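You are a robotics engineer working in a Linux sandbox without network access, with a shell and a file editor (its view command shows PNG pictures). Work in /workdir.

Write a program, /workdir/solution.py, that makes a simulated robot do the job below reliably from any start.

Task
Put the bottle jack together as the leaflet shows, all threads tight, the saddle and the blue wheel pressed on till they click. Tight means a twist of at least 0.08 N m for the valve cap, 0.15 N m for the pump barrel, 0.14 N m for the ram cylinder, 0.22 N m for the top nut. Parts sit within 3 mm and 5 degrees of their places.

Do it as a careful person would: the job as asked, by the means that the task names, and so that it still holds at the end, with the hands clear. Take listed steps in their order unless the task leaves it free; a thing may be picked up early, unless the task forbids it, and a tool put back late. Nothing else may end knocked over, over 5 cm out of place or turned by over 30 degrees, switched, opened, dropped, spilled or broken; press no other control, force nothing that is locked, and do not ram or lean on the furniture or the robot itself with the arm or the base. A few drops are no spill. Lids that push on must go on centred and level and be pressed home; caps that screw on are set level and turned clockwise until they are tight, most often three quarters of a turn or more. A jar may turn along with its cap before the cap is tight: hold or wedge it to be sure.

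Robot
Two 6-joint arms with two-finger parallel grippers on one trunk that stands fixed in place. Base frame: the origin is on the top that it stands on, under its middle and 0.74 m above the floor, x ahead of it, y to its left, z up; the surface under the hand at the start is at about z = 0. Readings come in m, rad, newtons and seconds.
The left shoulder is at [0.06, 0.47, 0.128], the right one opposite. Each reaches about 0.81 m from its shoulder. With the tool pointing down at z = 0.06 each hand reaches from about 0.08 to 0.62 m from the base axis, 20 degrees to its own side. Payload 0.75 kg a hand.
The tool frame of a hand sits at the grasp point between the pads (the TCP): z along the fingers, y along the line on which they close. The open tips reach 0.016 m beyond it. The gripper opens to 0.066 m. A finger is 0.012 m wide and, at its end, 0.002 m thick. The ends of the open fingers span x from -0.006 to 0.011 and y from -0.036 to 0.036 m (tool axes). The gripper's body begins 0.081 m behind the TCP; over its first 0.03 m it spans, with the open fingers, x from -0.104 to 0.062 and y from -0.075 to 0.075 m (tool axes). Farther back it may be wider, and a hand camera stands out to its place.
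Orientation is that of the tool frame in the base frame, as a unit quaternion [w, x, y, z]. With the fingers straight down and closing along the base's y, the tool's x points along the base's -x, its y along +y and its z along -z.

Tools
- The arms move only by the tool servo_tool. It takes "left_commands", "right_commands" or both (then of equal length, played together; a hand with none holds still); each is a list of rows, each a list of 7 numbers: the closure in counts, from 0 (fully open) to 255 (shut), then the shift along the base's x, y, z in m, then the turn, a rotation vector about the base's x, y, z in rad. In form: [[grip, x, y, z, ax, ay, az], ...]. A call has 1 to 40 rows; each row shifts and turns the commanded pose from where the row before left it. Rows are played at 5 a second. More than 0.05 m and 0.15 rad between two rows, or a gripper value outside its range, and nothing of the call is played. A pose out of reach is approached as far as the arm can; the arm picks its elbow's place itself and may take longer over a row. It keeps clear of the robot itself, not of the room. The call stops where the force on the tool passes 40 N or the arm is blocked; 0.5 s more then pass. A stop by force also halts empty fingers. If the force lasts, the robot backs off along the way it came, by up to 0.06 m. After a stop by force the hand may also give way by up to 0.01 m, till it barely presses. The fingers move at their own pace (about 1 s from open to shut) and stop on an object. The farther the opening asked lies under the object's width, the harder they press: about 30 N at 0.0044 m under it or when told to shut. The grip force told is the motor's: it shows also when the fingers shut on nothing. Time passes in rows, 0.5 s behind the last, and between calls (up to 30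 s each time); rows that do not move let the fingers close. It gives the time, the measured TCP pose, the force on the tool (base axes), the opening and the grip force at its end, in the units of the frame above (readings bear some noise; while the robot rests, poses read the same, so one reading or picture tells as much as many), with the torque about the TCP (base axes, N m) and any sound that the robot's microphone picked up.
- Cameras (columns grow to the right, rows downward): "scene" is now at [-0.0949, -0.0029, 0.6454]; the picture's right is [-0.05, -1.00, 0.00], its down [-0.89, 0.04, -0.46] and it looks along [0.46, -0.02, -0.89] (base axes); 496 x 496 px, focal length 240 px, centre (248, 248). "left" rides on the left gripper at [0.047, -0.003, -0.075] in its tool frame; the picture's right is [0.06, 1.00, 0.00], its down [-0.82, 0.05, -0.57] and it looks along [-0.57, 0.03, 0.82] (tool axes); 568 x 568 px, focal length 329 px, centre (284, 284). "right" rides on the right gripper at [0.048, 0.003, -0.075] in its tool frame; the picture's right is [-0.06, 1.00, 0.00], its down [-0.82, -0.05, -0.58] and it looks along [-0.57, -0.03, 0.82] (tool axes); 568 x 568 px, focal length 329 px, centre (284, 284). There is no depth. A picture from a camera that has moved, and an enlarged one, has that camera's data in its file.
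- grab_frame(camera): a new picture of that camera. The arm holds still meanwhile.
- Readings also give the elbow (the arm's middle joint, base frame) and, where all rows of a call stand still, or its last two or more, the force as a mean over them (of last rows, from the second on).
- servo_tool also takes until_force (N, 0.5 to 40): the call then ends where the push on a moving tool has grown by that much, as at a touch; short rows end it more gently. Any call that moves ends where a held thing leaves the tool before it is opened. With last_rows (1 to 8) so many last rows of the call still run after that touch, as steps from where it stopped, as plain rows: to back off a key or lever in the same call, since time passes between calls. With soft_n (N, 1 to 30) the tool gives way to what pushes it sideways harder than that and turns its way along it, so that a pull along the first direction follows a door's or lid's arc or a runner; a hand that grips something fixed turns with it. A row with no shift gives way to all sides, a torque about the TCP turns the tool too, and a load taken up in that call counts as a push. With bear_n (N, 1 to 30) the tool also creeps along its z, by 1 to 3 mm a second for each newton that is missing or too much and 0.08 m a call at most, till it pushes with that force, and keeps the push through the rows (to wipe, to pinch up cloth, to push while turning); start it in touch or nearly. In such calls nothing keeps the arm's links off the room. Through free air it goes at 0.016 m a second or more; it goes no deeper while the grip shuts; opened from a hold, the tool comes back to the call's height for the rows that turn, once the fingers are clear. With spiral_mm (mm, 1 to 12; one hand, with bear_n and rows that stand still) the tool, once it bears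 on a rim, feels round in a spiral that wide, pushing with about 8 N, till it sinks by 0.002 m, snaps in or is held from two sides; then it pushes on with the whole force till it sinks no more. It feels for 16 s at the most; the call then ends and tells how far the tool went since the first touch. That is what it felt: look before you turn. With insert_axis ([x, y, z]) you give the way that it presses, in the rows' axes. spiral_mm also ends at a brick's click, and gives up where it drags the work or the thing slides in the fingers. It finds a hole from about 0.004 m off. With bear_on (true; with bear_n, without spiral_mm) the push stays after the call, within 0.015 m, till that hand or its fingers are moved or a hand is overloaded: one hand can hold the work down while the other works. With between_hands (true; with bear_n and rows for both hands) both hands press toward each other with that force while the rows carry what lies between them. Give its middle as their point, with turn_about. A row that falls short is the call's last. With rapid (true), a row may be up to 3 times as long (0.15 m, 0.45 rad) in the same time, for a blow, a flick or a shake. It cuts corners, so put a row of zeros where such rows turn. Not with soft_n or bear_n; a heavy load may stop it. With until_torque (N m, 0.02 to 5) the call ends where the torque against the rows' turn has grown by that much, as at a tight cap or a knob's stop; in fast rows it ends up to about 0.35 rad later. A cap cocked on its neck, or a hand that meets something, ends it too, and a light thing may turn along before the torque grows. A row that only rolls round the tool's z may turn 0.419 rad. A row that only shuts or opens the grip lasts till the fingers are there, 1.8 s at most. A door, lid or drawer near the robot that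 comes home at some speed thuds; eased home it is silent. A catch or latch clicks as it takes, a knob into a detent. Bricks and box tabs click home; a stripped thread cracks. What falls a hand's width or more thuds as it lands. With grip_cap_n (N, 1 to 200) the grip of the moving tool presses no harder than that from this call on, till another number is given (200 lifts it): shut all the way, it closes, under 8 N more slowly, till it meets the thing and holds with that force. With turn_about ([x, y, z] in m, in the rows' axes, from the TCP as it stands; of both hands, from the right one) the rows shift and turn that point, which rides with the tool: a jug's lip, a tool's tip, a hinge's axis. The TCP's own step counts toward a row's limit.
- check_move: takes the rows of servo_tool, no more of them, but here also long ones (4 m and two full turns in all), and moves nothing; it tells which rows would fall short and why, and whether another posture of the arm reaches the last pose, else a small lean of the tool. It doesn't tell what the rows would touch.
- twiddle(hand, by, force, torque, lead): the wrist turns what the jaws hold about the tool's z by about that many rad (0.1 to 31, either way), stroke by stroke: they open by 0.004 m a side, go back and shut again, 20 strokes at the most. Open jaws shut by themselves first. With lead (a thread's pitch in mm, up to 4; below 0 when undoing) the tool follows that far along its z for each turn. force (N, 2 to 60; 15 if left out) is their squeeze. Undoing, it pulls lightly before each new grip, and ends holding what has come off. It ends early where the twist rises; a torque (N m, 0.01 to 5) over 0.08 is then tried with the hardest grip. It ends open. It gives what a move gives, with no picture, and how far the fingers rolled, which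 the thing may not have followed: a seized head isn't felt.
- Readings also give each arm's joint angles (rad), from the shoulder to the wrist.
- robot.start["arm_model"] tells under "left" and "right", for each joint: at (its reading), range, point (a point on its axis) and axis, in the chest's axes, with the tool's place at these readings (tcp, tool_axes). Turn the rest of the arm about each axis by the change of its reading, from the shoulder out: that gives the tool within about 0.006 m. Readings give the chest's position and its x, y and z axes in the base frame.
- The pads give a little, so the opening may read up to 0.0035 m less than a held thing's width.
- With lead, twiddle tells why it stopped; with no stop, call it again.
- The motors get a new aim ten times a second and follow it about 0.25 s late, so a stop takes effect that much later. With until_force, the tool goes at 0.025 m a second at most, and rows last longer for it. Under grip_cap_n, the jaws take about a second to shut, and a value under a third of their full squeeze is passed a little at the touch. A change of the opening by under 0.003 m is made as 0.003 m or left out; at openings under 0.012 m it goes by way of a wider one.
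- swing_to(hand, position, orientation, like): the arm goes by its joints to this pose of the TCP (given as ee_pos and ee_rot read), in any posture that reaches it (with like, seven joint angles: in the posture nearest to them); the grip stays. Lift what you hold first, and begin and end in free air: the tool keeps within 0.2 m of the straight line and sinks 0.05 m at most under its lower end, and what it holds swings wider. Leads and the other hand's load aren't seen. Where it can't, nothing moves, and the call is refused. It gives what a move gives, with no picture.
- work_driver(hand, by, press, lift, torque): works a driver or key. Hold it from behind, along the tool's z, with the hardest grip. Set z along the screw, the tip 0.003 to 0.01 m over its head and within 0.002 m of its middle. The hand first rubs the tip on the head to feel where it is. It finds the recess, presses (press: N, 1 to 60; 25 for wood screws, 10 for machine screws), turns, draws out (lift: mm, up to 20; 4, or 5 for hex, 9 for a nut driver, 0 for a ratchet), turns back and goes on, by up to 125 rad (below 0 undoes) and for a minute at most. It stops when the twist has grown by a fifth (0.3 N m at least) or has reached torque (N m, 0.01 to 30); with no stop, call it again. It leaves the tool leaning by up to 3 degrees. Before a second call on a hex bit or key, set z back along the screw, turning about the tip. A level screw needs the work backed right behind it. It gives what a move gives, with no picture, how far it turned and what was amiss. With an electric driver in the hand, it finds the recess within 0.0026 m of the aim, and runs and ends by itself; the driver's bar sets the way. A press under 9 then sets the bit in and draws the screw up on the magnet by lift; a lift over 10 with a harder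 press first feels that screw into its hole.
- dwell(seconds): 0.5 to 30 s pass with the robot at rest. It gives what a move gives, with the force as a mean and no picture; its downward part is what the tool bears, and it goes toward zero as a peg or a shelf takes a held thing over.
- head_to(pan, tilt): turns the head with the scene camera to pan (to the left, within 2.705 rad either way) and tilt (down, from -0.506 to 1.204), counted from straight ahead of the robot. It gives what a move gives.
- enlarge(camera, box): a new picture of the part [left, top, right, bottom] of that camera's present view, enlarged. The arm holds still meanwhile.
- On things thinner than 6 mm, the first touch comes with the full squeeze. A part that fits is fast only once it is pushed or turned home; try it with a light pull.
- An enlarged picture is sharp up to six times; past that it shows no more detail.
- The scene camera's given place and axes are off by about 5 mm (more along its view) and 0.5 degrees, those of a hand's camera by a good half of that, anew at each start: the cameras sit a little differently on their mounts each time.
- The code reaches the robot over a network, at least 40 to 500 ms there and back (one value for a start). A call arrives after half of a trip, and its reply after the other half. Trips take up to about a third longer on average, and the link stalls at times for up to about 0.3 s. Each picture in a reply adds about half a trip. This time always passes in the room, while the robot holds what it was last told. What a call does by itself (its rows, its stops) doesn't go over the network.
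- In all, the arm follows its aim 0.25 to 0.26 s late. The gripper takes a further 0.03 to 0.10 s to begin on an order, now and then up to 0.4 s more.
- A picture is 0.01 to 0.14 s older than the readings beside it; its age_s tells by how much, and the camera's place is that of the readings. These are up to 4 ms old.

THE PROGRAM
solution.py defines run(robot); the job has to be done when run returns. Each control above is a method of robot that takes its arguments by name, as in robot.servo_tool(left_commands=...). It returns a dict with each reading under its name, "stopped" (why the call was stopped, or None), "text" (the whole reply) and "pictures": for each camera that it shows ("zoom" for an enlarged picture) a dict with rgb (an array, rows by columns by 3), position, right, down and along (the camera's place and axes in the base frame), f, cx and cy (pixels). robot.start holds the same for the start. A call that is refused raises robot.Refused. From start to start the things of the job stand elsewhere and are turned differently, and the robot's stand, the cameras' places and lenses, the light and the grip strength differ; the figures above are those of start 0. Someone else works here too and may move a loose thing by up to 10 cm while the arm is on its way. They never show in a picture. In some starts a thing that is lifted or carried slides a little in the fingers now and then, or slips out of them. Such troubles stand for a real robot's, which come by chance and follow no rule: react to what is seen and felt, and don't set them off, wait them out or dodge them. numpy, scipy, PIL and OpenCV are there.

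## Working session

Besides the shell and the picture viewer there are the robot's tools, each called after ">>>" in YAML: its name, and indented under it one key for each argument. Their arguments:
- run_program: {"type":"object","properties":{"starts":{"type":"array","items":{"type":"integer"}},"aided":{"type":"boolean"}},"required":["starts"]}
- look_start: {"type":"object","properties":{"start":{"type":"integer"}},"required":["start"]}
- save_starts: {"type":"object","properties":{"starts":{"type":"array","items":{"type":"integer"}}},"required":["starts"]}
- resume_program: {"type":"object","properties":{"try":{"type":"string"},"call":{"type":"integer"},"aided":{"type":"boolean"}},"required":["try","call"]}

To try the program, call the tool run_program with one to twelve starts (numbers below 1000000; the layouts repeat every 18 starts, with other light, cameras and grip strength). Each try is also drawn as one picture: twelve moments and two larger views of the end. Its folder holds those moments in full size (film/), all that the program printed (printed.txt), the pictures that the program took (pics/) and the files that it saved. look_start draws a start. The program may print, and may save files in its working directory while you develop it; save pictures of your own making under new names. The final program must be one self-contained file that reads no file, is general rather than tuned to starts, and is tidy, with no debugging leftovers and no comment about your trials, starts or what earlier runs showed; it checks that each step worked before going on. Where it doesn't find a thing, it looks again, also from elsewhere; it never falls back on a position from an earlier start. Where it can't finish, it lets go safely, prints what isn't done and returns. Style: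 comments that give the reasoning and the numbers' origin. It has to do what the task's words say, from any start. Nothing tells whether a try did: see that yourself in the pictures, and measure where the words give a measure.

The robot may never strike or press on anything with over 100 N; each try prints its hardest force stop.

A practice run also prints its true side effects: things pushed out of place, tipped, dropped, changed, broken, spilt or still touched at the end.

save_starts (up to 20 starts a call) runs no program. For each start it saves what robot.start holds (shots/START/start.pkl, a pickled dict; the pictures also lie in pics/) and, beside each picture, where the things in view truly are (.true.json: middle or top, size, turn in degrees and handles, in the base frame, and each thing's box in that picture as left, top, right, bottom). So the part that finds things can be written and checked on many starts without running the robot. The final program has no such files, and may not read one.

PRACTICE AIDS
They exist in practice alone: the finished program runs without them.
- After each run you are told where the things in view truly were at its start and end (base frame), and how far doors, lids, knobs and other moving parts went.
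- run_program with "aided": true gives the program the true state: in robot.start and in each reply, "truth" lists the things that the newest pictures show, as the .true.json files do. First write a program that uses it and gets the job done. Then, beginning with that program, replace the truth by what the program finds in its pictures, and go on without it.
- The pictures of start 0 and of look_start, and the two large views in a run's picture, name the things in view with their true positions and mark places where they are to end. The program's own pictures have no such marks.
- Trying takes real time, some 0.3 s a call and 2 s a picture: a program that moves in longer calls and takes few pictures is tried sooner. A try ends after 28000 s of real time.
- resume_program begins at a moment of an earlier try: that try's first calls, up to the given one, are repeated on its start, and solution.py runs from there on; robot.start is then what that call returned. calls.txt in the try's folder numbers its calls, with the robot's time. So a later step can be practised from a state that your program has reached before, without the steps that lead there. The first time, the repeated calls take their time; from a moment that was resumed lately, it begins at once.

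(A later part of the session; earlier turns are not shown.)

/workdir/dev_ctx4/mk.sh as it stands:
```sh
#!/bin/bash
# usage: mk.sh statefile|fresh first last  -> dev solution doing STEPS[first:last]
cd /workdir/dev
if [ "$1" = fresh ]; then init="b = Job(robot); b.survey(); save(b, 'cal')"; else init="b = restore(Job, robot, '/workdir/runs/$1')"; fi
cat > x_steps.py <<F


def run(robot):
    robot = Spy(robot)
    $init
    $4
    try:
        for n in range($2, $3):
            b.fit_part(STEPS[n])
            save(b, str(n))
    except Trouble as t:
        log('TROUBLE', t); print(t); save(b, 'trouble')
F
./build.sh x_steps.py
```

```bash
cd /workdir/dev; ls; wc -l m[0-9]*.py; cat mk.sh; cat show.sh
```

```text
ax.py
ba.py
basefit.pkl
basefit.py
basefit2.py
basefit3.pkl
basefit3.py
build.sh
cal.pkl
cl.py
cq.py
devhead.py
dims.txt
ed.py
fing.py
fing2.py
jt.py
kin.py
kin2.py
landed.py
layouts.pkl
lib.py
m1_geometry.py
m2_parts.py
m3_vision.py
m4_find.py
m5_arm.py
m6_room.py
m7_bench.py
m8_plan.py
m9_job.py
mk.sh
show.sh
snaps.py
strokes.py
t_cal.py
t_cal2.py
t_cal3.py
t_cal4.py
t_dims.py
t_fake.py
t_find.py
t_fric.py
t_heavy.py
t_hue.py
t_hyst.py
t_plan.py
t_room.py
t_seal.py
t_site.py
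t_slide.py
t_step.py
t_sv.py
t_sv2.py
t_sv3.py
t_sv4.py
t_sv5.py
t_why.py
v.py
x_c.py
x_close.py
x_common.py
x_drag.py
x_hook.py
x_probe.py
x_raw.py
x_ring.py
x_step.py
x_steps.py
x_sv.py
zs.py
   259 m1_geometry.py
   144 m2_parts.py
   135 m3_vision.py
   229 m4_find.py
   223 m5_arm.py
   130 m6_room.py
   356 m7_bench.py
   384 m8_plan.py
   731 m9_job.py
  2591 total
#!/bin/bash
# usage: mk.sh fresh|statefile [python run on job before work]  -> dev solution
cd /workdir/dev
if [ "$1" = fresh ]; then init="pass"; else init="job = restore(Job, job.robot, '/workdir/runs/$1')"; fi
cat > x_steps.py <<F


def begin(job):
    $init
    ${2:-pass}
    return job
F
./build.sh x_steps.py
#!/bin/bash
# usage: show.sh run [grep -v pattern]
sed -e 's/np.float64//g; s/array//g; s/  */ /g; s/\[ /[/g; s/ \]/]/g; s/fingers rolled/rolled/' /workdir/runs/$1*/log.txt | cut -c1-${W:-200} | grep -v -E "${2:-base 0|at hold|before|let go}"
```

```bash
cd /workdir/dev; cat m1*.py m2*.py
```

```text
import collections
import contextlib
import functools
import itertools

import cv2
import numpy as np
from scipy.optimize import least_squares, linear_sum_assignment
from scipy.spatial.transform import Rotation

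MM = 1e-3
DEG = np.pi / 180
X, Y, Z = np.eye(3)


# ---------------------------------------------------------------- rigid motions

def turn(vector):
    """The rotation matrix of a rotation vector."""
    return cv2.Rodrigues(np.asarray(vector, float).reshape(3, 1))[0]


def turn_of(matrix):
    """The rotation vector of a rotation matrix."""
    return Rotation.from_matrix(matrix[:3, :3]).as_rotvec()


def pose(at=(0, 0, 0), rot=None):
    """A 4 x 4 pose from a place and a rotation (vector or matrix)."""
    T = np.eye(4)
    T[:3, 3] = at
    if rot is not None:
        T[:3, :3] = rot if np.ndim(rot) == 2 else turn(rot)
    return T


def inv(T):
    return pose(-T[:3, :3].T @ T[:3, 3], T[:3, :3].T)


def carry(T, points):
    return np.asarray(points, float) @ T[:3, :3].T + T[:3, 3]


def shifted(T, by):
    """The pose moved along the axes that it is given in."""
    return pose(T[:3, 3] + by, T[:3, :3])


def nudged(T, step):
    """The pose moved by step[:3] and turned by step[3:], in its own axes."""
    return T @ pose(step[:3], step[3:])


def step_between(A, B):
    """The step that nudges A to B."""
    D = inv(A) @ B
    return np.r_[D[:3, 3], turn_of(D)]


def step_map(frame):
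    """The matrix that turns a small step of a body into the step of a frame fixed in it."""
    back = frame[:3, :3].T
    return np.block([[back, back @ np.cross(np.eye(3), frame[:3, 3]).T], [np.zeros((3, 3)), back]])


def unit(v):
    v = np.asarray(v, float)
    return v / np.maximum(np.linalg.norm(v, axis=-1, keepdims=True), 1e-12)


def swing(a, b):
    """The smallest rotation that takes direction a to direction b."""
    axis = np.cross(a, b)
    return turn(unit(axis) * np.arctan2(np.linalg.norm(axis), np.dot(a, b)))


def between(A, B, share):
    """The pose that share of the way from A to B, on a straight line."""
    return pose(A[:3, 3] + share * (B[:3, 3] - A[:3, 3]), A[:3, :3] @ turn(share * turn_of(inv(A) @ B)))


def yaw_of(T):
    return np.arctan2(T[1, 0], T[0, 0])


def wrap(angle):
    return (angle + np.pi) % (2 * np.pi) - np.pi


# ---------------------------------------------------------------- solids

EDGE_STEP = 1.5 * MM   # spacing of the points that stand for an edge


def line_points(a, b):
    n = int(np.clip(np.linalg.norm(b - a) / EDGE_STEP, 1, 40))
    return a + ((np.arange(n) + 0.5) / n)[:, None] * (b - a), np.tile(unit(b - a), (n, 1))


class Lathe:
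    """A turned solid. Its outline is a list of (radius, height) in mm that runs
    outward along the underside, up the outside and inward along the top."""

    def __init__(self, stuff, outline, at=(0, 0, 0), rot=None):
        self.stuff = stuff
        self.T = pose(np.array(at) * MM, rot)
        self.outline = o = np.array(outline, float) * MM
        self.r0, self.z0 = o[:-1].T
        self.dr, self.dz = np.diff(o, axis=0).T
        low, high = o[:, 1].min(), o[:, 1].max()
        self.centre = carry(self.T, [0, 0, (low + high) / 2])
        self.radius = np.hypot(o[:, 0].max(), (high - low) / 2)
        points, tangents = [], []
        for r, z in (o[:-1] if np.allclose(o[0], o[-1]) else o):
            if r > 0:
                n = int(np.clip(2 * np.pi * r / EDGE_STEP, 24, 72))
                c, s = np.cos(np.arange(n) * 2 * np.pi / n), np.sin(np.arange(n) * 2 * np.pi / n)
                points.append(np.c_[r * c, r * s, np.full(n, z)])
                tangents.append(np.c_[-s, c, np.zeros(n)])
        self.points = carry(self.T, np.vstack(points))
        self.tangents = np.vstack(tangents) @ self.T[:3, :3].T

    def placed(self, T):
        T = T @ self.T
        return Lathe(self.stuff, self.outline / MM, T[:3, 3] / MM, T[:3, :3])

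    def edges(self, eye):
        """Its circles, and the lines along which sight from the eye grazes its walls."""
        e = carry(inv(self.T), eye)
        away, side = np.hypot(e[0], e[1]), np.arctan2(e[1], e[0])
        points, tangents = [self.points], [self.tangents]
        for r0, z0, dr, dz in zip(self.r0, self.z0, self.dr, self.dz):
            if dz > 1.4 * MM and abs(r0 + dr / dz * (e[2] - z0)) < away:
                half = np.arccos((r0 + dr / dz * (e[2] - z0)) / away)
                for a in (side - half, side + half):
                    u = np.array([np.cos(a), np.sin(a), 0])
                    p, t = line_points(*carry(self.T, [u * r0 + Z * z0, u * (r0 + dr) + Z * (z0 + dz)]))
                    points.append(p)
                    tangents.append(t)
        return np.vstack(points), np.vstack(tangents)

    def hit(self, eye, rays):
        """How far each ray goes till it meets the solid, and the normal there."""
        o, d = carry(inv(self.T), eye), rays @ self.T[:3, :3]
        dx, dy, dz = d.T[:, :, None]
        flat = np.abs(self.dz) < 1e-9
        slope = self.dr / np.where(flat, 1, self.dz)
        r_eye = self.r0 + slope * (o[2] - self.z0)
        a = dx * dx + dy * dy - (slope * dz) ** 2
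        b = o[0] * dx + o[1] * dy - r_eye * slope * dz
        c = o[0] ** 2 + o[1] ** 2 - r_eye ** 2
        with np.errstate(all="ignore"):
            root = np.sqrt(b * b - a * c)
            t = np.where(flat, (self.z0 - o[2]) / dz, np.stack([(-b - root) / a, (-b + root) / a]))
            share = np.where(flat, (np.hypot(o[0] + t * dx, o[1] + t * dy) - self.r0) / self.dr,
                             (o[2] + t * dz - self.z0) / self.dz)
            t = np.where((share >= 0) & (share <= 1) & (t > 0), t, np.inf).min(axis=0)
        k = t.argmin(axis=1)
        t = t[np.arange(len(t)), k]
        outward = unit((o + np.where(np.isfinite(t), t, 0)[:, None] * d) * [1, 1, 0])
        return t, unit(outward * self.dz[k, None] - Z * self.dr[k, None]) @ self.T[:3, :3].T

    def gaps(self, points):
        """How far points are from the cylinder that holds the solid."""
        p = carry(inv(self.T), points)
        (_, low), (radius, high) = self.outline.min(axis=0), self.outline.max(axis=0)
        out, up = np.hypot(p[:, 0], p[:, 1]) - radius, np.maximum(low - p[:, 2], p[:, 2] - high)
        return np.where((out > 0) & (up > 0), np.hypot(out, up), np.maximum(out, up))

    def skin(self, spacing):
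        """Points all over that cylinder's wall."""
        (_, low), (radius, high) = self.outline.min(axis=0), self.outline.max(axis=0)
        angles = np.linspace(0, 2 * np.pi, max(8, int(2 * np.pi * radius / spacing)), endpoint=False)
        return carry(self.T, [(radius * np.cos(a), radius * np.sin(a), z) for a in angles
                              for z in np.linspace(low, high, int((high - low) / spacing) + 2)])


class Block:
    """A convex solid between two polygons with as many corners each (mm)."""

    def __init__(self, stuff, lower, upper):
        self.stuff = stuff
        lower, upper = np.array(lower, float) * MM, np.array(upper, float) * MM
        self.corners = np.vstack([lower, upper])
        self.centre = self.corners.mean(axis=0)
        self.radius = np.linalg.norm(self.corners - self.centre, axis=1).max()
        after, above = np.roll(lower, -1, axis=0), np.roll(upper, -1, axis=0)
        walls = unit(np.cross(above - lower, upper - after))
        ends = [unit(np.cross(p[len(p) // 3] - p[0], p[2 * len(p) // 3] - p[0])) for p in (lower, upper)]
        on = np.vstack([(lower + after + upper + above) / 4, lower[:1], upper[:1]])
        normals = np.vstack([walls, ends])
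        self.normals = normals * np.sign(np.sum(normals * (on - self.centre), axis=1))[:, None]
        self.offsets = np.sum(self.normals * on, axis=1)
        walls = self.normals[:-2]
        sharp = np.sum(walls * np.roll(walls, 1, axis=0), axis=1) < np.cos(35 * DEG)
        lines = [*zip(lower, after), *zip(upper, above), *zip(lower[sharp], upper[sharp])]
        self.points, self.tangents = map(np.vstack, zip(*(line_points(a, b) for a, b in lines)))

    def placed(self, T):
        return Block(self.stuff, *np.split(carry(T, self.corners) / MM, 2))

    def edges(self, eye):
        return self.points, self.tangents

    def hit(self, eye, rays):
        rate = rays @ self.normals.T
        with np.errstate(all="ignore"):
            t = (self.offsets - self.normals @ eye) / rate
        enter = np.where(rate < 0, t, -np.inf)
        near, far = enter.max(axis=1), np.where(rate >= 0, t, np.inf).min(axis=1)
        return np.where((near < far) & (near > 0), near, np.inf), self.normals[enter.argmax(axis=1)]

    def gaps(self, points):
        """How far points are from the solid, at least."""
        return (points @ self.normals.T - self.offsets).max(axis=1)

    def skin(self, spacing):
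        """Points all over its walls."""
        lower, upper = np.split(self.corners, 2)
        points = []
        for share in np.linspace(0, 1, int(np.linalg.norm(upper - lower, axis=1).max() / spacing) + 2):
            ring = lower + share * (upper - lower)
            points += [np.linspace(a, b, int(np.linalg.norm(b - a) / spacing) + 1, endpoint=False)
                       for a, b in zip(ring, np.roll(ring, -1, axis=0))]
        return np.vstack(points)


def prism(stuff, polygon, z0, z1):
    return Block(stuff, [(x, y, z0) for x, y in polygon], [(x, y, z1) for x, y in polygon])


def box(stuff, x0, x1, y0, y1, z0, z1):
    return prism(stuff, [(x0, y0), (x1, y0), (x1, y1), (x0, y1)], z0, z1)


def rounded(half_x, half_y, radius):
    """A rectangle with round corners."""
    return [(sx * (half_x - radius) + radius * np.cos(a), sy * (half_y - radius) + radius * np.sin(a))
            for k, (sx, sy) in enumerate([(1, 1), (-1, 1), (-1, -1), (1, -1)])
            for a in (k + np.linspace(0, 1, 5)) * np.pi / 2]


def cast(bodies, rays):
    """What rays from the origin meet first among bodies, a list of (solids, pose):
    the distance, the body's number (-1 for none), the stuff and the normal."""
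    far, owner = np.full(len(rays), np.inf), np.full(len(rays), -1)
    stuff, normal = np.zeros(len(rays), int), np.zeros((len(rays), 3))
    for number, (solids, T) in enumerate(bodies):
        eye, local = inv(T)[:3, 3], rays @ T[:3, :3]
        for solid in solids:
            to = solid.centre - eye
            close = np.flatnonzero(to @ to - (local @ to) ** 2 < 1.01 * solid.radius ** 2)
            if len(close):
                t, n = solid.hit(eye, local[close])
                first = t < far[close]
                k = close[first]
                far[k], owner[k], stuff[k], normal[k] = t[first], number, solid.stuff, n[first] @ T[:3, :3].T
    return far, owner, stuff, normal


# ---------------------------------------------------------------- the parts
# All sizes are in mm, measured in enlarged camera pictures. A round part has its own z along its
# axis, pointing away from the place that it goes into, and its origin in the end that goes first.

TABLE, RED, STEEL, BLACK, BRASS, BLUE, COPPER, PAPER, FINGER = range(9)

PLATE = 18.0
PORTS = [(-67, 29), (-67, -29)]
RING, STUD, WHEEL_STUD = (-27, 0), (65, 0), (55, -33)
PIVOT = (23, 0, 93)
FORK = 14.4   # half the outer width of the fork
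RACK = [("seal", (0, 0, 0)), ("seal", (-80, 0, 0)), ("washer", (58, -17, 0))]


def rod(stuff, radius, z0, z1, chamfer=0.0, at=(0, 0, 0), rot=None):
    top = [(radius, z1 - chamfer), (radius - chamfer, z1)] if chamfer else [(radius, z1)]
    return Lathe(stuff, [(0, z0), (radius, z0), *top, (0, z1)], at, rot)


def tube(stuff, inner, outer, z0, z1, at=(0, 0, 0)):
    return Lathe(stuff, [(inner, z0), (outer, z0), (outer, z1), (inner, z1), (inner, z0)], at)


def spot(radius, at, rot=None):
    """A hole, drawn as a dark disc."""
    return Lathe(BLACK, [(radius, 0.05), (0, 0.05)], at, rot)


def base_solids():
    edge, top = rounded(86.7, 46.7, 11.7), rounded(85.7, 45.7, 10.7)
    solids = [prism(RED, edge, 1, PLATE - 1),
              Block(RED, [(*p, PLATE - 1) for p in edge], [(*p, PLATE) for p in top]),
              box(RED, 10.4, 33.6, -FORK, FORK, PLATE, 82.1), box(RED, 10.4, 13.4, -9.1, 9.1, 82.1, 97.4),
              tube(STEEL, 16.45, 21.5, PLATE, 29.2, (*RING, 0)),
              rod(STEEL, 6.9, PLATE, 30.8, at=(*STUD, 0)), spot(1.8, (*STUD, 30.8)),
              rod(RED, 8, PLATE, 22.3, at=(*WHEEL_STUD, 0)), rod(STEEL, 4, 22.3, 32.7, at=(*WHEEL_STUD, 0))]
    for side, port in zip((1, -1), PORTS):
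        solids += [rod(RED, 12.9, PLATE, 23.1, at=(*port, 0)), tube(STEEL, 6.3, 10.35, 23.1, 31.7, (*port, 0)),
                   box(RED, 10.4, 33.6, *sorted((side * 9.1, side * FORK)), 82.1, 101.7),
                   spot(4.2, (PIVOT[0], side * FORK, PIVOT[2]), -side * X * np.pi / 2),
                   spot(4.2, (PIVOT[0], side * 9.1, PIVOT[2]), side * X * np.pi / 2)]
    return solids


def polygon(n, radius):
    return [(radius * np.cos(a), radius * np.sin(a)) for a in np.arange(n) * 2 * np.pi / n]


def hole(radius, at, rot=None):
    """A hole of no sure colour."""
    return Lathe(TABLE, [(radius, 0.05), (0, 0.05)], at, rot)


SHAPE = {
    "base": base_solids(),
    "valve": [rod(BRASS, 6, 0.4, 10.2), rod(BLACK, 6.05, 10.2, 12.2), rod(BRASS, 6, 12.2, 23.6, 1)],
    "cap": [Lathe(STEEL, [(0, 21), (10.6, 21), (10.6, 0), (14.4, 0), (14.4, 23.5), (12.9, 25), (0, 25)])],
    "washer": [tube(COPPER, 7.4, 13.9, 0.2, 2.2)],
    "barrel": [tube(STEEL, 7.2, 12.8, 0.2, 13), tube(STEEL, 5.4, 12.8, 13, 35.8), tube(STEEL, 5.4, 8, 35.8, 40.8)],
    "seal": [tube(BLACK, 22, 27.25, 0.5, 4.5)],
    "cylinder": [tube(STEEL, 11.6, 16, 0.6, 114.4)],
    "ram": [rod(STEEL, 11, 0, 136.4, 1), rod(STEEL, 6, 136.4, 146, 1)],
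    "tank": [tube(RED, 22, 25.45, 0.4, 25), rod(BRASS, 25.45, 25, 59), rod(RED, 25.45, 59, 80), hole(16.6, (0, 0, 80)),
             tube(RED, 16.6, 25.45, 80, 84.5), tube(RED, 16.6, 20.5, 84.5, 89.5)],
    "nut": [tube(STEEL, 16.4, 27.2, 0.2, 3.5), prism(STEEL, polygon(6, 26.7), 3.5, 25.9), spot(11.6, (0, 0, 25.9))],
    "wheel": [rod(BLUE, 12.4, 0, 16.6)],
    "saddle": [rod(BLACK, 15.9, 0, 16, 1.4)],
    "spring": [tube(BLACK, 9, 11.2, 0.4, 19.4)],
    "plunger": [rod(STEEL, 5, 0.3, 35.6), rod(STEEL, 12.4, 35.6, 41.7, 0.8)],
    "lever": [box(BLACK, -8.7, 8.7, -7.9, 7.9, 0, 69), rod(BLACK, 9.4, 69, 107), hole(6.5, (0, 0, 107)),
              hole(4.5, (0, 7.9, 9), -X * np.pi / 2), hole(4.5, (0, -7.9, 9), X * np.pi / 2)],
    "pin": [rod(STEEL, 3.9, 0.3, 34.3), rod(BRASS, 10.3, 34.3, 55.7)],
    "handle": [rod(STEEL, 6, 0.3, 80), rod(RED, 11.25, 80, 163.5, 1.5)],
    # The rack, about its inner seal: the board, two rails under each seal, the washer's peg and a socket.
    "rack": [box(TABLE, -112, 117, -40, 40, 0, 6), *(box(TABLE, x - 3, x + 3, -35, 35, 6, 16) for x in (-93, -67, -13, 13)),
             rod(TABLE, 10, 6, 16, at=(58, -17, 0)), rod(TABLE, 5, 16, 23, at=(58, -17, 0)), rod(TABLE, 11, 6, 32, at=(100, 22, 0))],
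    # An A3 sheet on a stand that leans back by 30 degrees.
    "leaflet": [Block(PAPER, [(0, -210, 0), (150, -210, 0), (150, 210, 0), (0, 210, 0)],
                      [(148, -210, 257), (152, -210, 257), (152, 210, 257), (148, 210, 257)])],
}


def lying(length, radius, other=None):
    """How a round part lies, with its middle over the origin and its z along x. With other, it
    rests on that radius at its own origin and on the first one at its far end."""
    other = radius if other is None else other
    slope = np.arctan2(radius - other, length)
    return pose((-length / 2 * MM, 0, other * MM), Y * (np.pi / 2 - slope))


def standing(height=0.0):
    return pose((0, 0, height * MM))


def overturned(length):
    return pose((0, 0, length * MM), X * np.pi)


# The ways in which each kind rests, each with the turn after which it looks the same (0: any).
# The first is how it is laid out for the job; the others occur after a fall.
FULL, HALF = 2 * np.pi, np.pi
RESTS = {
    "base": [(standing(), FULL)],
    "valve": [(standing(), 0), (lying(24, 6), HALF)],
    "cap": [(standing(), 0), (lying(25, 14), FULL), (overturned(25), 0)],
    "washer": [(standing(16), 0), (standing(), 0)],
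    "barrel": [(lying(41, 12.6), FULL), (standing(), 0), (overturned(41), 0)],
    "seal": [(standing(16), 0), (standing(), 0)],
    "cylinder": [(lying(115, 15.6), HALF), (standing(), 0)],
    "ram": [(standing(), 0), (lying(146, 11), FULL)],
    "tank": [(standing(), 0), (lying(90, 25), FULL), (overturned(90), 0)],
    "nut": [(standing(), FULL / 6), (overturned(26), FULL / 6)],
    "wheel": [(standing(), 0), (lying(16.6, 12), FULL), (overturned(16.6), 0)],
    "saddle": [(standing(), 0), (lying(16, 15.5), FULL), (overturned(16), 0)],
    "spring": [(standing(), 0), (lying(20, 11), HALF)],
    "plunger": [(standing(), 0), (lying(36, 12.4, 5), FULL), (overturned(42), 0)],
    "lever": [(lying(107, 9.2), FULL)],
    "pin": [(lying(56, 9.8), FULL), (overturned(56), 0)],
    "handle": [(lying(165, 11), FULL)],
}
# The parts whose ends look alike, with their lengths.
EITHER_WAY = {"spring": 20, "seal": 5, "washer": 2.4, "valve": 24, "cylinder": 115}


@functools.lru_cache(64)
def finger_solids(width):
    """Both fingers at an opening (mm), in the tool's axes. Each row: z, back and front x, inner and outer y from the
    half opening. The inner faces draw apart behind the tips, so the fingers pinch with their ends."""
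    sections = [(16.6, -1.7, 8.4, 0, 1.3), (-30, -18, 17.5, 4.5, 22.5), (-44, -25, 27, 5.9, 27),
                (-52, -27, 28.5, 6.7, 28), (-75, -21, 21, 7, 28)]
    solids = []
    for side in (1, -1):
        rings = [[(x, side * (width / 2 + y), z) for x, y in ((x0, y0), (x1, y0), (x1, y1), (x0, y1))]
                 for z, x0, x1, y0, y1 in sections]
        solids += [Block(FINGER, a, b) for a, b in zip(rings, rings[1:])]
    return solids


# The gripper's body, its camera, the bracket across from that, and the wrist, in the tool's axes.
PALM = [box(FINGER, -22, 22, -78, 78, -95, -72), box(FINGER, -35, 35, -75, 75, -115, -95),
        box(FINGER, 35, 62, -22, 22, -115, -70), box(FINGER, -115, -35, -32, 32, -130, -90),
        box(FINGER, -38, 38, -38, 38, -165, -115)]
```

```bash
cd /workdir/dev; cat m3*.py m4*.py
```

```text
# ---------------------------------------------------------------- pictures and edges

class Picture:
    """One picture. T is the camera's pose, with x to the right, y down and z along the view."""

    def __init__(self, shot):
        self.raw = shot["rgb"]  # DEV
        self.rgb = cv2.GaussianBlur(shot["rgb"].astype(np.float32), (0, 0), 0.7)
        self.f, self.centre = shot["f"], np.array([shot["cx"], shot["cy"]]) - 0.5
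        axes = Rotation.from_matrix(np.c_[shot["right"], shot["down"], shot["along"]])
        self.T = pose(shot["position"], axes.as_matrix())
        self.size = np.array(self.rgb.shape[1::-1])
        self.hues, self.level = None, 100   # the pixels' classes and the table's brightness, once worked out

    def pixels(self, points):
        """Where points, given in the camera's axes, are in the picture."""
        return points[..., :2] / np.maximum(points[..., 2:], 1e-3) * self.f + self.centre

    def rays(self, pixels):
        flat = (np.asarray(pixels, float) - self.centre) / self.f
        return unit(np.concatenate([flat, np.ones(flat.shape[:-1] + (1,))], axis=-1))

    def inside(self, pixels, margin=3):
        return np.all((pixels > margin) & (pixels < self.size - 1 - margin), axis=-1)

    def colours(self, pixels):
        pixels = pixels.astype(np.float32)
        return cv2.remap(self.rgb, pixels[..., 0], pixels[..., 1], cv2.INTER_LINEAR,
                         borderMode=cv2.BORDER_REPLICATE)


class Outline:
    """The edges of one body that the camera should see, given what hides it."""

    def __init__(self, pic, solids, T, others=()):
        points, tangents = map(np.vstack, zip(*(s.edges(inv(T)[:3, 3]) for s in solids)))
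        seen = carry(T, points)
        at = pic.pixels(seen)
        along = pic.pixels(seen + 0.1 * MM * tangents @ T[:3, :3].T) - at
        # An edge that points at the camera has no direction in the picture.
        keep = np.flatnonzero(pic.inside(at) & (seen[:, 2] > 0.02)
                              & (np.linalg.norm(along, axis=1) > 0.2 * 0.1 * MM * pic.f / seen[:, 2]))
        at, normal = at[keep], unit(along[keep])[:, ::-1] * [1, -1]
        depth = np.linalg.norm(seen[keep], axis=1)
        aside = normal * (0.25 * MM * pic.f / depth)[:, None]
        bodies = [(solids, T), *others]
        (far0, own0, stuff0, n0), (far1, own1, stuff1, n1) = (
            cast(bodies, pic.rays(at + s * aside)) for s in (-1, 1))
        free0, free1 = far0 > depth - 2.5 * MM, far1 > depth - 2.5 * MM
        # Beside the outline of a round wall, the body itself comes well before the edge.
        visible = ((own0 == 0) & (free1 | free0 & (own1 == 0))) | ((own1 == 0) & free0)
        with np.errstate(invalid="ignore"):
            gap = np.abs(far0 - far1) > 3 * MM
        unlike = stuff0 != stuff1
        crease = np.sum(n0 * n1, axis=1) < np.cos(25 * DEG)
        use = visible & (unlike | gap | crease)
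        self.index, self.points, self.normal = keep[use], points[keep[use]], normal[use]
        self.sides = np.c_[stuff0, stuff1][use]
        # Faces of one stuff differ by shading alone, which is less sure than a change of stuff.
        self.weight = np.where(unlike, 1.0, np.where(gap, 0.6, 0.35))[use]


def contrast(pic, outline, at, reach):
    """How much of an edge there is at each step across the outline, within reach pixels.
    Shadows change brightness but hardly the hue, so a change of hue counts more."""
    steps = np.arange(-reach - 1, reach + 2)
    across = at[:, None] + steps[:, None] * outline.normal[:, None]
    along = (outline.normal[:, ::-1] * [1, -1])[:, None]
    rgb = sum(pic.colours(across + k * along) for k in (-1.2, 0, 1.2)) / 3
    change = (rgb[:, 2:] - rgb[:, :-2]) / 2
    mean = cv2.blur(rgb, (7, 1))[:, 1:-1]
    level = np.linalg.norm(mean, axis=2) + 25
    bright = np.sum(change * unit(mean), axis=2)
    hue = change - bright[..., None] * unit(mean)
    strength = np.sqrt(bright ** 2 + 6 * np.sum(hue ** 2, axis=2)) / level
    # Where red paint meets anything else, the redness must change the right way.
    sign = (outline.sides[:, 1] == RED).astype(float) - (outline.sides[:, 0] == RED)
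    redder = 4 * (hue[..., 0] - hue[..., 1]) * sign[:, None] / level
    return np.where(sign[:, None] != 0, np.clip(np.minimum(strength, redder), 0, None), strength)


def nearest_edges(strength, spread):
    """For each row the offset of the best edge, favouring near ones, and how sure it is."""
    reach = strength.shape[1] // 2
    left, mid, right = strength[:, :-2], strength[:, 1:-1], strength[:, 2:]
    steps = np.arange(1 - reach, reach)
    sure = mid / (mid + 0.04)
    merit = np.where((mid > left) & (mid >= right), sure * np.exp(-0.5 * (steps / spread) ** 2), 0)
    k = np.arange(len(mid)), merit.argmax(axis=1)
    fine = 0.5 * (left[k] - right[k]) / np.minimum(left[k] - 2 * mid[k] + right[k], -1e-9)
    return steps[k[1]] + np.clip(fine, -0.5, 0.5), np.where(merit[k] > 0, sure[k], 0) ** 2


def fit(pic, solids, T, doubt, others=(), reach=6, prior=None, axes=np.eye(4)):
    """Fit a body's pose in the camera's axes to the edges in the picture. doubt holds the standard
    deviations of its prior pose along and about axes, a frame given in its own. Gives the pose, the
    share of the outline that lies on edges, and the 6 x 6 information that the picture gave."""
    prior = T if prior is None else prior
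    change = step_map(axes)
    stiff = change.T @ np.diag(1 / np.square(doubt)) @ change
    info, share = np.zeros((6, 6)), 0.0
    for n, spread in enumerate(np.geomspace(max(reach / 2, 1.5), 1.5, 6)):
        if n % 3 == 0:
            outline = Outline(pic, solids, T, others)
            if len(outline.points) < 12:
                return T, 0.0, info
        at = pic.pixels(carry(T, outline.points))
        offset, sure = nearest_edges(contrast(pic, outline, at, int(2 * spread) + 2), spread)
        goal = np.sum(at * outline.normal, axis=1) + offset
        for _ in range(3):
            seen = carry(T, outline.points)
            miss = goal - np.sum(pic.pixels(seen) * outline.normal, axis=1)
            lever = np.c_[outline.normal, -np.sum(outline.normal * seen[:, :2], axis=1) / seen[:, 2]]
            lever = (lever * pic.f / seen[:, 2:]) @ T[:3, :3]
            J = np.c_[lever, np.cross(outline.points, lever)]
            # Neighbouring points err alike, so each counts as if it were unsure by 1.3 pixels and 0.3 mm.
            unsure = 1.3 ** 2 + (0.3 * MM * pic.f / seen[:, 2]) ** 2
            w = outline.weight * sure / (1 + (miss / (0.55 * spread)) ** 2) ** 2 / unsure
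            info = (J.T * w) @ J
            T = nudged(T, np.linalg.solve(info + stiff, (J.T * w) @ miss + stiff @ step_between(T, prior)))
        share = np.sum(outline.weight * np.sqrt(sure) * (np.abs(miss) < 1.3)) / np.sum(outline.weight)
    return T, share, info


def mosaic(shots):
    """One picture from enlarged parts of the same view."""
    cx, cy = max(s["cx"] for s in shots), max(s["cy"] for s in shots)
    corners = [(round(cx - s["cx"]), round(cy - s["cy"])) for s in shots]
    h, w = shots[0]["rgb"].shape[:2]
    rgb = np.zeros((max(y for _, y in corners) + h, max(x for x, _ in corners) + w, 3), np.uint8)
    for (x, y), shot in zip(corners, shots):
        rgb[y:y + h, x:x + w] = shot["rgb"]
    return Picture({**shots[0], "rgb": rgb, "cx": cx, "cy": cy})


# ---------------------------------------------------------------- finding things by colour

GREY, MIRROR, HIDDEN = STEEL, 9, 10   # what a pixel is to look like, beside the stuffs above
MAIN_HUE = {"base": RED, "tank": RED, "handle": RED, "valve": BRASS, "pin": BRASS, "washer": COPPER,
            "wheel": BLUE}


def hues(pic):
    """Each pixel's class by its hue against the table's. Shadows shift the two logarithms by under
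    0.1; grey things lie 0.3 toward blue, brass 0.5 from it, and red paint 0.8 toward red. Shadows
    leave the table half of its brightness, so what has but a fifth is a black part."""
    if pic.hues is None:
        rgb = cv2.GaussianBlur(pic.rgb, (0, 0), 0.8) + 6
        red, blue = np.log(rgb[..., 0] / rgb[..., 1]), np.log(rgb[..., 2] / rgb[..., 1])
        r, b, lit = red[::3, ::3], blue[::3, ::3], rgb[::3, ::3, 1] > 35
        tan = lit & (r > -0.05) & (r < 0.45) & (b < -0.12) & (b > -0.85) & (r - b > 0.22)
        if tan.sum() > 200:
            red, blue = red - np.median(r[tan]), blue - np.median(b[tan])
            pic.level = np.median(pic.rgb[::3, ::3, 1][tan])
        label = np.full(red.shape, TABLE, np.uint8)
        label[(blue - 0.5 * red > 0.17) | (pic.rgb[..., 1] < 0.2 * pic.level)] = GREY
        label[blue < -0.3] = BRASS
        label[(red > 0.25) & (blue < 0.05 - 0.15 * red) & (red > -0.8 * blue)] = COPPER
        label[(red > 0.4) & (blue >= 0.05 - 0.15 * red)] = RED
        label[(red > 0.05) & (blue > 0.27)] = RED   # paint with a sheen on it
        label[blue - red > 1.0] = BLUE
        pic.hues = label
    return pic.hues


def looks(pic, stuff, rays, normal):
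    """The class that a surface shows. Bright steel shows the grey room only where it mirrors
    something above the horizon; elsewhere it takes on the colour of what lies around it."""
    rising = (rays - 2 * np.sum(rays * normal, axis=1)[:, None] * normal) @ pic.T[2, :3] > 0.1
    look = np.where(np.isin(stuff, (BLACK, PAPER, FINGER)), GREY, stuff)
    return np.where((stuff == STEEL) & ~rising, MIRROR, look)


class Stencil:
    """The classes that a body should show, on every step-th pixel of a box around it."""

    def __init__(self, pic, solids, T, others=()):
        seen = carry(T, np.vstack([s.points[::3] for s in solids]))
        at = pic.pixels(seen)
        self.step = max(1, int(np.sqrt(np.prod(np.ptp(at, axis=0))) / 28))
        rim = max(2, int(3 * MM * pic.f / seen[:, 2].mean() / self.step))
        self.corner = np.maximum(at.min(axis=0) // self.step - rim - 1, -40).astype(int)
        end = np.minimum(at.max(axis=0) // self.step + rim + 2, pic.size // self.step + 40).astype(int)
        end = np.maximum(end, self.corner + 1)
        grid = np.stack(np.meshgrid(*map(np.arange, self.corner, end)), axis=-1) * self.step
        rays = pic.rays(grid.reshape(-1, 2))
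        _, owner, stuff, normal = cast([(solids, T), *others], rays)
        self.look = np.where(owner > 0, HIDDEN, looks(pic, stuff, rays, normal)).reshape(grid.shape[:2])
        self.body = (owner == 0).reshape(grid.shape[:2])
        grown = cv2.dilate(self.body.astype(np.uint8), np.ones((2 * rim + 1,) * 2, np.uint8)) > 0
        self.rim = grown & (owner < 0).reshape(grid.shape[:2])

    def brightness(self, pic):
        """How bright the body's grey faces are against the table."""
        rows, columns = np.nonzero(self.body & (self.look == GREY))
        pixels = (np.c_[columns, rows] + self.corner) * self.step
        return np.median(pic.colours(pixels[None])[..., 1]) / pic.level if len(rows) else 0

    def scores(self, label, reach):
        """For each shift within reach steps: the share of the body that shows its colour, less the
        share of its surroundings that shows one of its colours too."""
        small = label[::self.step, ::self.step]
        pad = reach + 42
        small = cv2.copyMakeBorder(small, pad, pad, pad, pad, cv2.BORDER_CONSTANT, value=HIDDEN)
        (x, y), (h, w) = self.corner + pad - reach, self.look.shape
        window = small[y:y + h + 2 * reach, x:x + w + 2 * reach]
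        sure = self.body & (self.look != MIRROR) & (self.look != TABLE)
        total = np.zeros((2 * reach + 1,) * 2, np.float32)
        if sure.sum() < 8 or window.shape != (h + 2 * reach, w + 2 * reach):
            return total

        def part(shows, mask):
            return cv2.matchTemplate(shows.astype(np.float32), mask.astype(np.float32), cv2.TM_CCORR)

        # What lies outside the picture counts neither way, as long as half of the body is inside.
        cut = np.any(window == HIDDEN)
        body, rim = (np.maximum(part(window != HIDDEN, mask), mask.sum() / 2 + 1) if cut else mask.sum() + 1
                     for mask in (sure, self.rim))
        for hue in np.unique(self.look[sure]):
            share = np.mean(self.look[sure] == hue)
            shows = (window == hue) | ((window == COPPER) & (hue == RED))   # red that mirrors the table
            total += part(shows, sure & (self.look == hue)) / body - min(1, 3 * share) * part(shows, self.rim) / rim
        return total


def on_plane(pic, pixel, height):
    """The place at that height which a pixel shows."""
    ray = pic.rays(pixel) @ pic.T[:3, :3].T
    return pic.T[:3, 3] + ray * (height - pic.T[2, 3]) / np.minimum(ray[..., 2:], -0.05)


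def middle(solids):
    points = np.vstack([s.points for s in solids])
    return (points.min(axis=0) + points.max(axis=0)) / 2


def best_shift(pic, solids, T, reach, others=()):
    """The pixel, within reach of where the middle of a body is expected, at which its colours are
    best shown, and the score there. T is in the camera's axes."""
    stencil = Stencil(pic, solids, T, others)
    steps = int(reach / stencil.step) + 1
    scores = stencil.scores(hues(pic), steps)
    row, column = np.unravel_index(scores.argmax(), scores.shape)
    return scores[row, column], pic.pixels(carry(T, middle(solids))) + (np.array([column, row]) - steps) * stencil.step


def match(pic, solids, T, reach, others=()):
    """Slide a body over the table, by up to reach pixels, to where its colours are. Gives the
    score and the pose; T is in the base frame."""
    score, pixel = best_shift(pic, solids, inv(pic.T) @ T, reach, others)
    centre = carry(T, middle(solids))
    return score, shifted(T, on_plane(pic, pixel, centre[2]) - centre)


def spun(solids, T, angle):
    """The pose of a body that is turned on the spot."""
    centre = carry(T, middle(solids))
    return pose(centre, Z * angle) @ pose(-centre) @ T


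def settle(pic, solids, T, reach, others=()):
    """Fit a body that rests on the table to the picture, within reach pixels: first by its colours, as gleams
    and shadows have edges too. Gives a score of up to 1, and the pose, in which it rests as it did."""
    # A tall body's top shifts by more pixels than its middle does, so the first match may overshoot.
    for reach in (reach, 0.4 * reach, 0.15 * reach)[:3 if reach > 8 else 1]:
        score, T = match(pic, solids, T, reach, others)
    half = np.abs(carry(pose(rot=T[:3, :3]), np.vstack([s.points for s in solids]) - middle(solids))[:, :2]).max()
    for step in (0.003 / half, -0.003 / half, 0.0015 / half, -0.0015 / half) if abs(T[2, 2]) < 0.5 or half > 0.04 else ():
        for _ in range(5):
            trial = match(pic, solids, spun(solids, T, step), 4, others)
            if trial[0] <= score:
                break
            score, T = trial
    centre = carry(T, middle(solids))
    frame, found = pose(centre), inv(pic.T) @ T
    for reach in (max(6, 2.5 * MM * pic.f / np.linalg.norm(centre - pic.T[:3, 3])), 4):
        found, share, _ = fit(pic, solids, found, [3 * MM, 3 * MM, 0.3 * MM, 0.002, 0.002, 0.1], others, reach,
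                              inv(pic.T) @ T, inv(T) @ frame)
    colour = Stencil(pic, solids, found, others).scores(hues(pic), 0)[0, 0]
    moved = pic.T @ found @ inv(T) @ frame
    level = pose([*moved[:2, 3], centre[2]], Z * yaw_of(moved)) @ inv(frame) @ T
    return (colour + min(share / 0.75, 1)) / 2, level


def patches(pic, hue, free):
    """The patches of one class where free allows, as (middle pixel, half size in pixels, area in m^2)."""
    mask = cv2.morphologyEx(((hues(pic) == hue) & free).astype(np.uint8), cv2.MORPH_OPEN, np.ones((2, 2)))
    mask = cv2.morphologyEx(mask, cv2.MORPH_CLOSE, np.ones((5, 5)))
    _, _, stats, centres = cv2.connectedComponentsWithStats(mask)
    found = []
    for (x, y, w, h, area), centre in zip(stats[1:], centres[1:]):
        scale = np.linalg.norm(on_plane(pic, centre, 0.015) - pic.T[:3, 3]) / pic.f
        if area * scale ** 2 > 50 * MM ** 2:
            found.append((centre, max(w, h) / 2, area * scale ** 2))
    return found


def sightings(pic, solids, hue, rests, free, others=()):
    """Where in the picture a body could be that shows mostly that hue, as a list of (score, pose)."""
    marked = [s for s in solids if s.stuff == hue] or solids
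    found = []
    for pixel, half, area in patches(pic, hue, free):
        for rest, period in rests:
            centre = carry(rest, middle(marked))
            if hue == GREY and rest[2, 2] > 0.9:
                centre[2] = carry(rest, 2 * middle(solids) * Z)[2]
            length = np.ptp(carry(rest, np.vstack([s.points for s in solids]))[:, :2], axis=0).max()
            trials = []
            for yaw in np.arange(0, period, max(6 * DEG, min(20 * DEG, 0.018 / length))) if period else [0]:
                T = pose(on_plane(pic, pixel, centre[2]), Z * yaw) @ pose(-centre) @ rest
                if not trials:
                    shown = Stencil(pic, solids, inv(pic.T) @ T)
                    scale = np.linalg.norm(carry(T, middle(marked)) - pic.T[:3, 3]) / pic.f * shown.step
                    if area < 0.3 * np.sum(shown.look == hue) * scale ** 2:
                        break
                trials.append(match(pic, solids, T, half + 4))
            trials.sort(key=lambda trial: -trial[0])
            kept = []
            for score, T in trials:
                if score > max(0.35, trials[0][0] - 0.15) and all(np.linalg.norm(turn_of(inv(T) @ K)) > 0.5 for K in kept):
                    kept.append(T)
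            for T in kept[:3]:
                score, T = settle(pic, solids, T, 4, others)
                # Black parts have a third of the table's brightness at most, steel ones over a half.
                if hue == GREY and (Stencil(pic, solids, inv(pic.T) @ T).brightness(pic) < 0.44) != (solids[0].stuff == BLACK):
                    score -= 0.25
                found.append((score, T))
    return sorted(found, key=lambda sighting: -sighting[0])


def find_leaflet(pic):
    """The leaflet's foot is a straight notch in the table as seen from above: paper behind it,
    table before it and beside its ends."""
    cell = 4 * MM
    xs, ys = np.arange(0.25, 0.8, cell), np.arange(-0.6, 0.6, cell)
    grid = np.stack([*np.meshgrid(xs, ys, indexing="ij"), np.zeros((len(xs), len(ys)))], axis=-1)
    notch = np.zeros((20, 131), np.float32)
    notch[:5, 13:-13], notch[5:10, 13:-13] = 1 / 525, -1 / 525
    notch[10:, :13] = notch[10:, -13:] = 1 / 260
    notch[10:, 13:26] = notch[10:, -26:-13] = -1 / 260
    best = (-np.inf, None)
    for yaw in np.arange(-15, 15.1, 1) * DEG:
        at = pic.pixels(carry(inv(pic.T) @ pose(rot=Z * yaw), grid)).astype(np.float32)
        table = cv2.remap((hues(pic) == TABLE).astype(np.float32), at[..., 0], at[..., 1], cv2.INTER_LINEAR)
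        scores = cv2.matchTemplate(table, notch, cv2.TM_CCORR) / 2
        i, j = np.unravel_index(scores.argmax(), scores.shape)
        if scores[i, j] > best[0]:
            best = scores[i, j], pose(rot=Z * yaw) @ pose((xs[i + 5] - cell / 2, ys[j + 65], 0))
    return best[1]


def open_table(pic, bodies=()):
    """The pixels that show the table and are not covered by one of the bodies."""
    step = 4
    grid = np.stack(np.meshgrid(*(np.arange(0, n + step, step) for n in pic.size)), axis=-1)
    x, y, _ = np.moveaxis(on_plane(pic, grid, 0), -1, 0)
    free = (x > -0.1) & (x < 0.8) & (np.abs(y) < 0.64)
    owner = cast([(solids, inv(pic.T) @ T) for solids, T in bodies], pic.rays(grid[free]))[1]
    free[free] = owner < 0
    free = cv2.erode(free.astype(np.uint8), np.ones((3, 3)), borderValue=1)
    free = np.kron(free, np.ones((step, step), np.uint8))[2:pic.size[1] + 2, 2:pic.size[0] + 2] > 0
    return free & (cv2.erode(pic.rgb.max(axis=2), np.ones((7, 7))) > 0)   # a mosaic has empty corners
```

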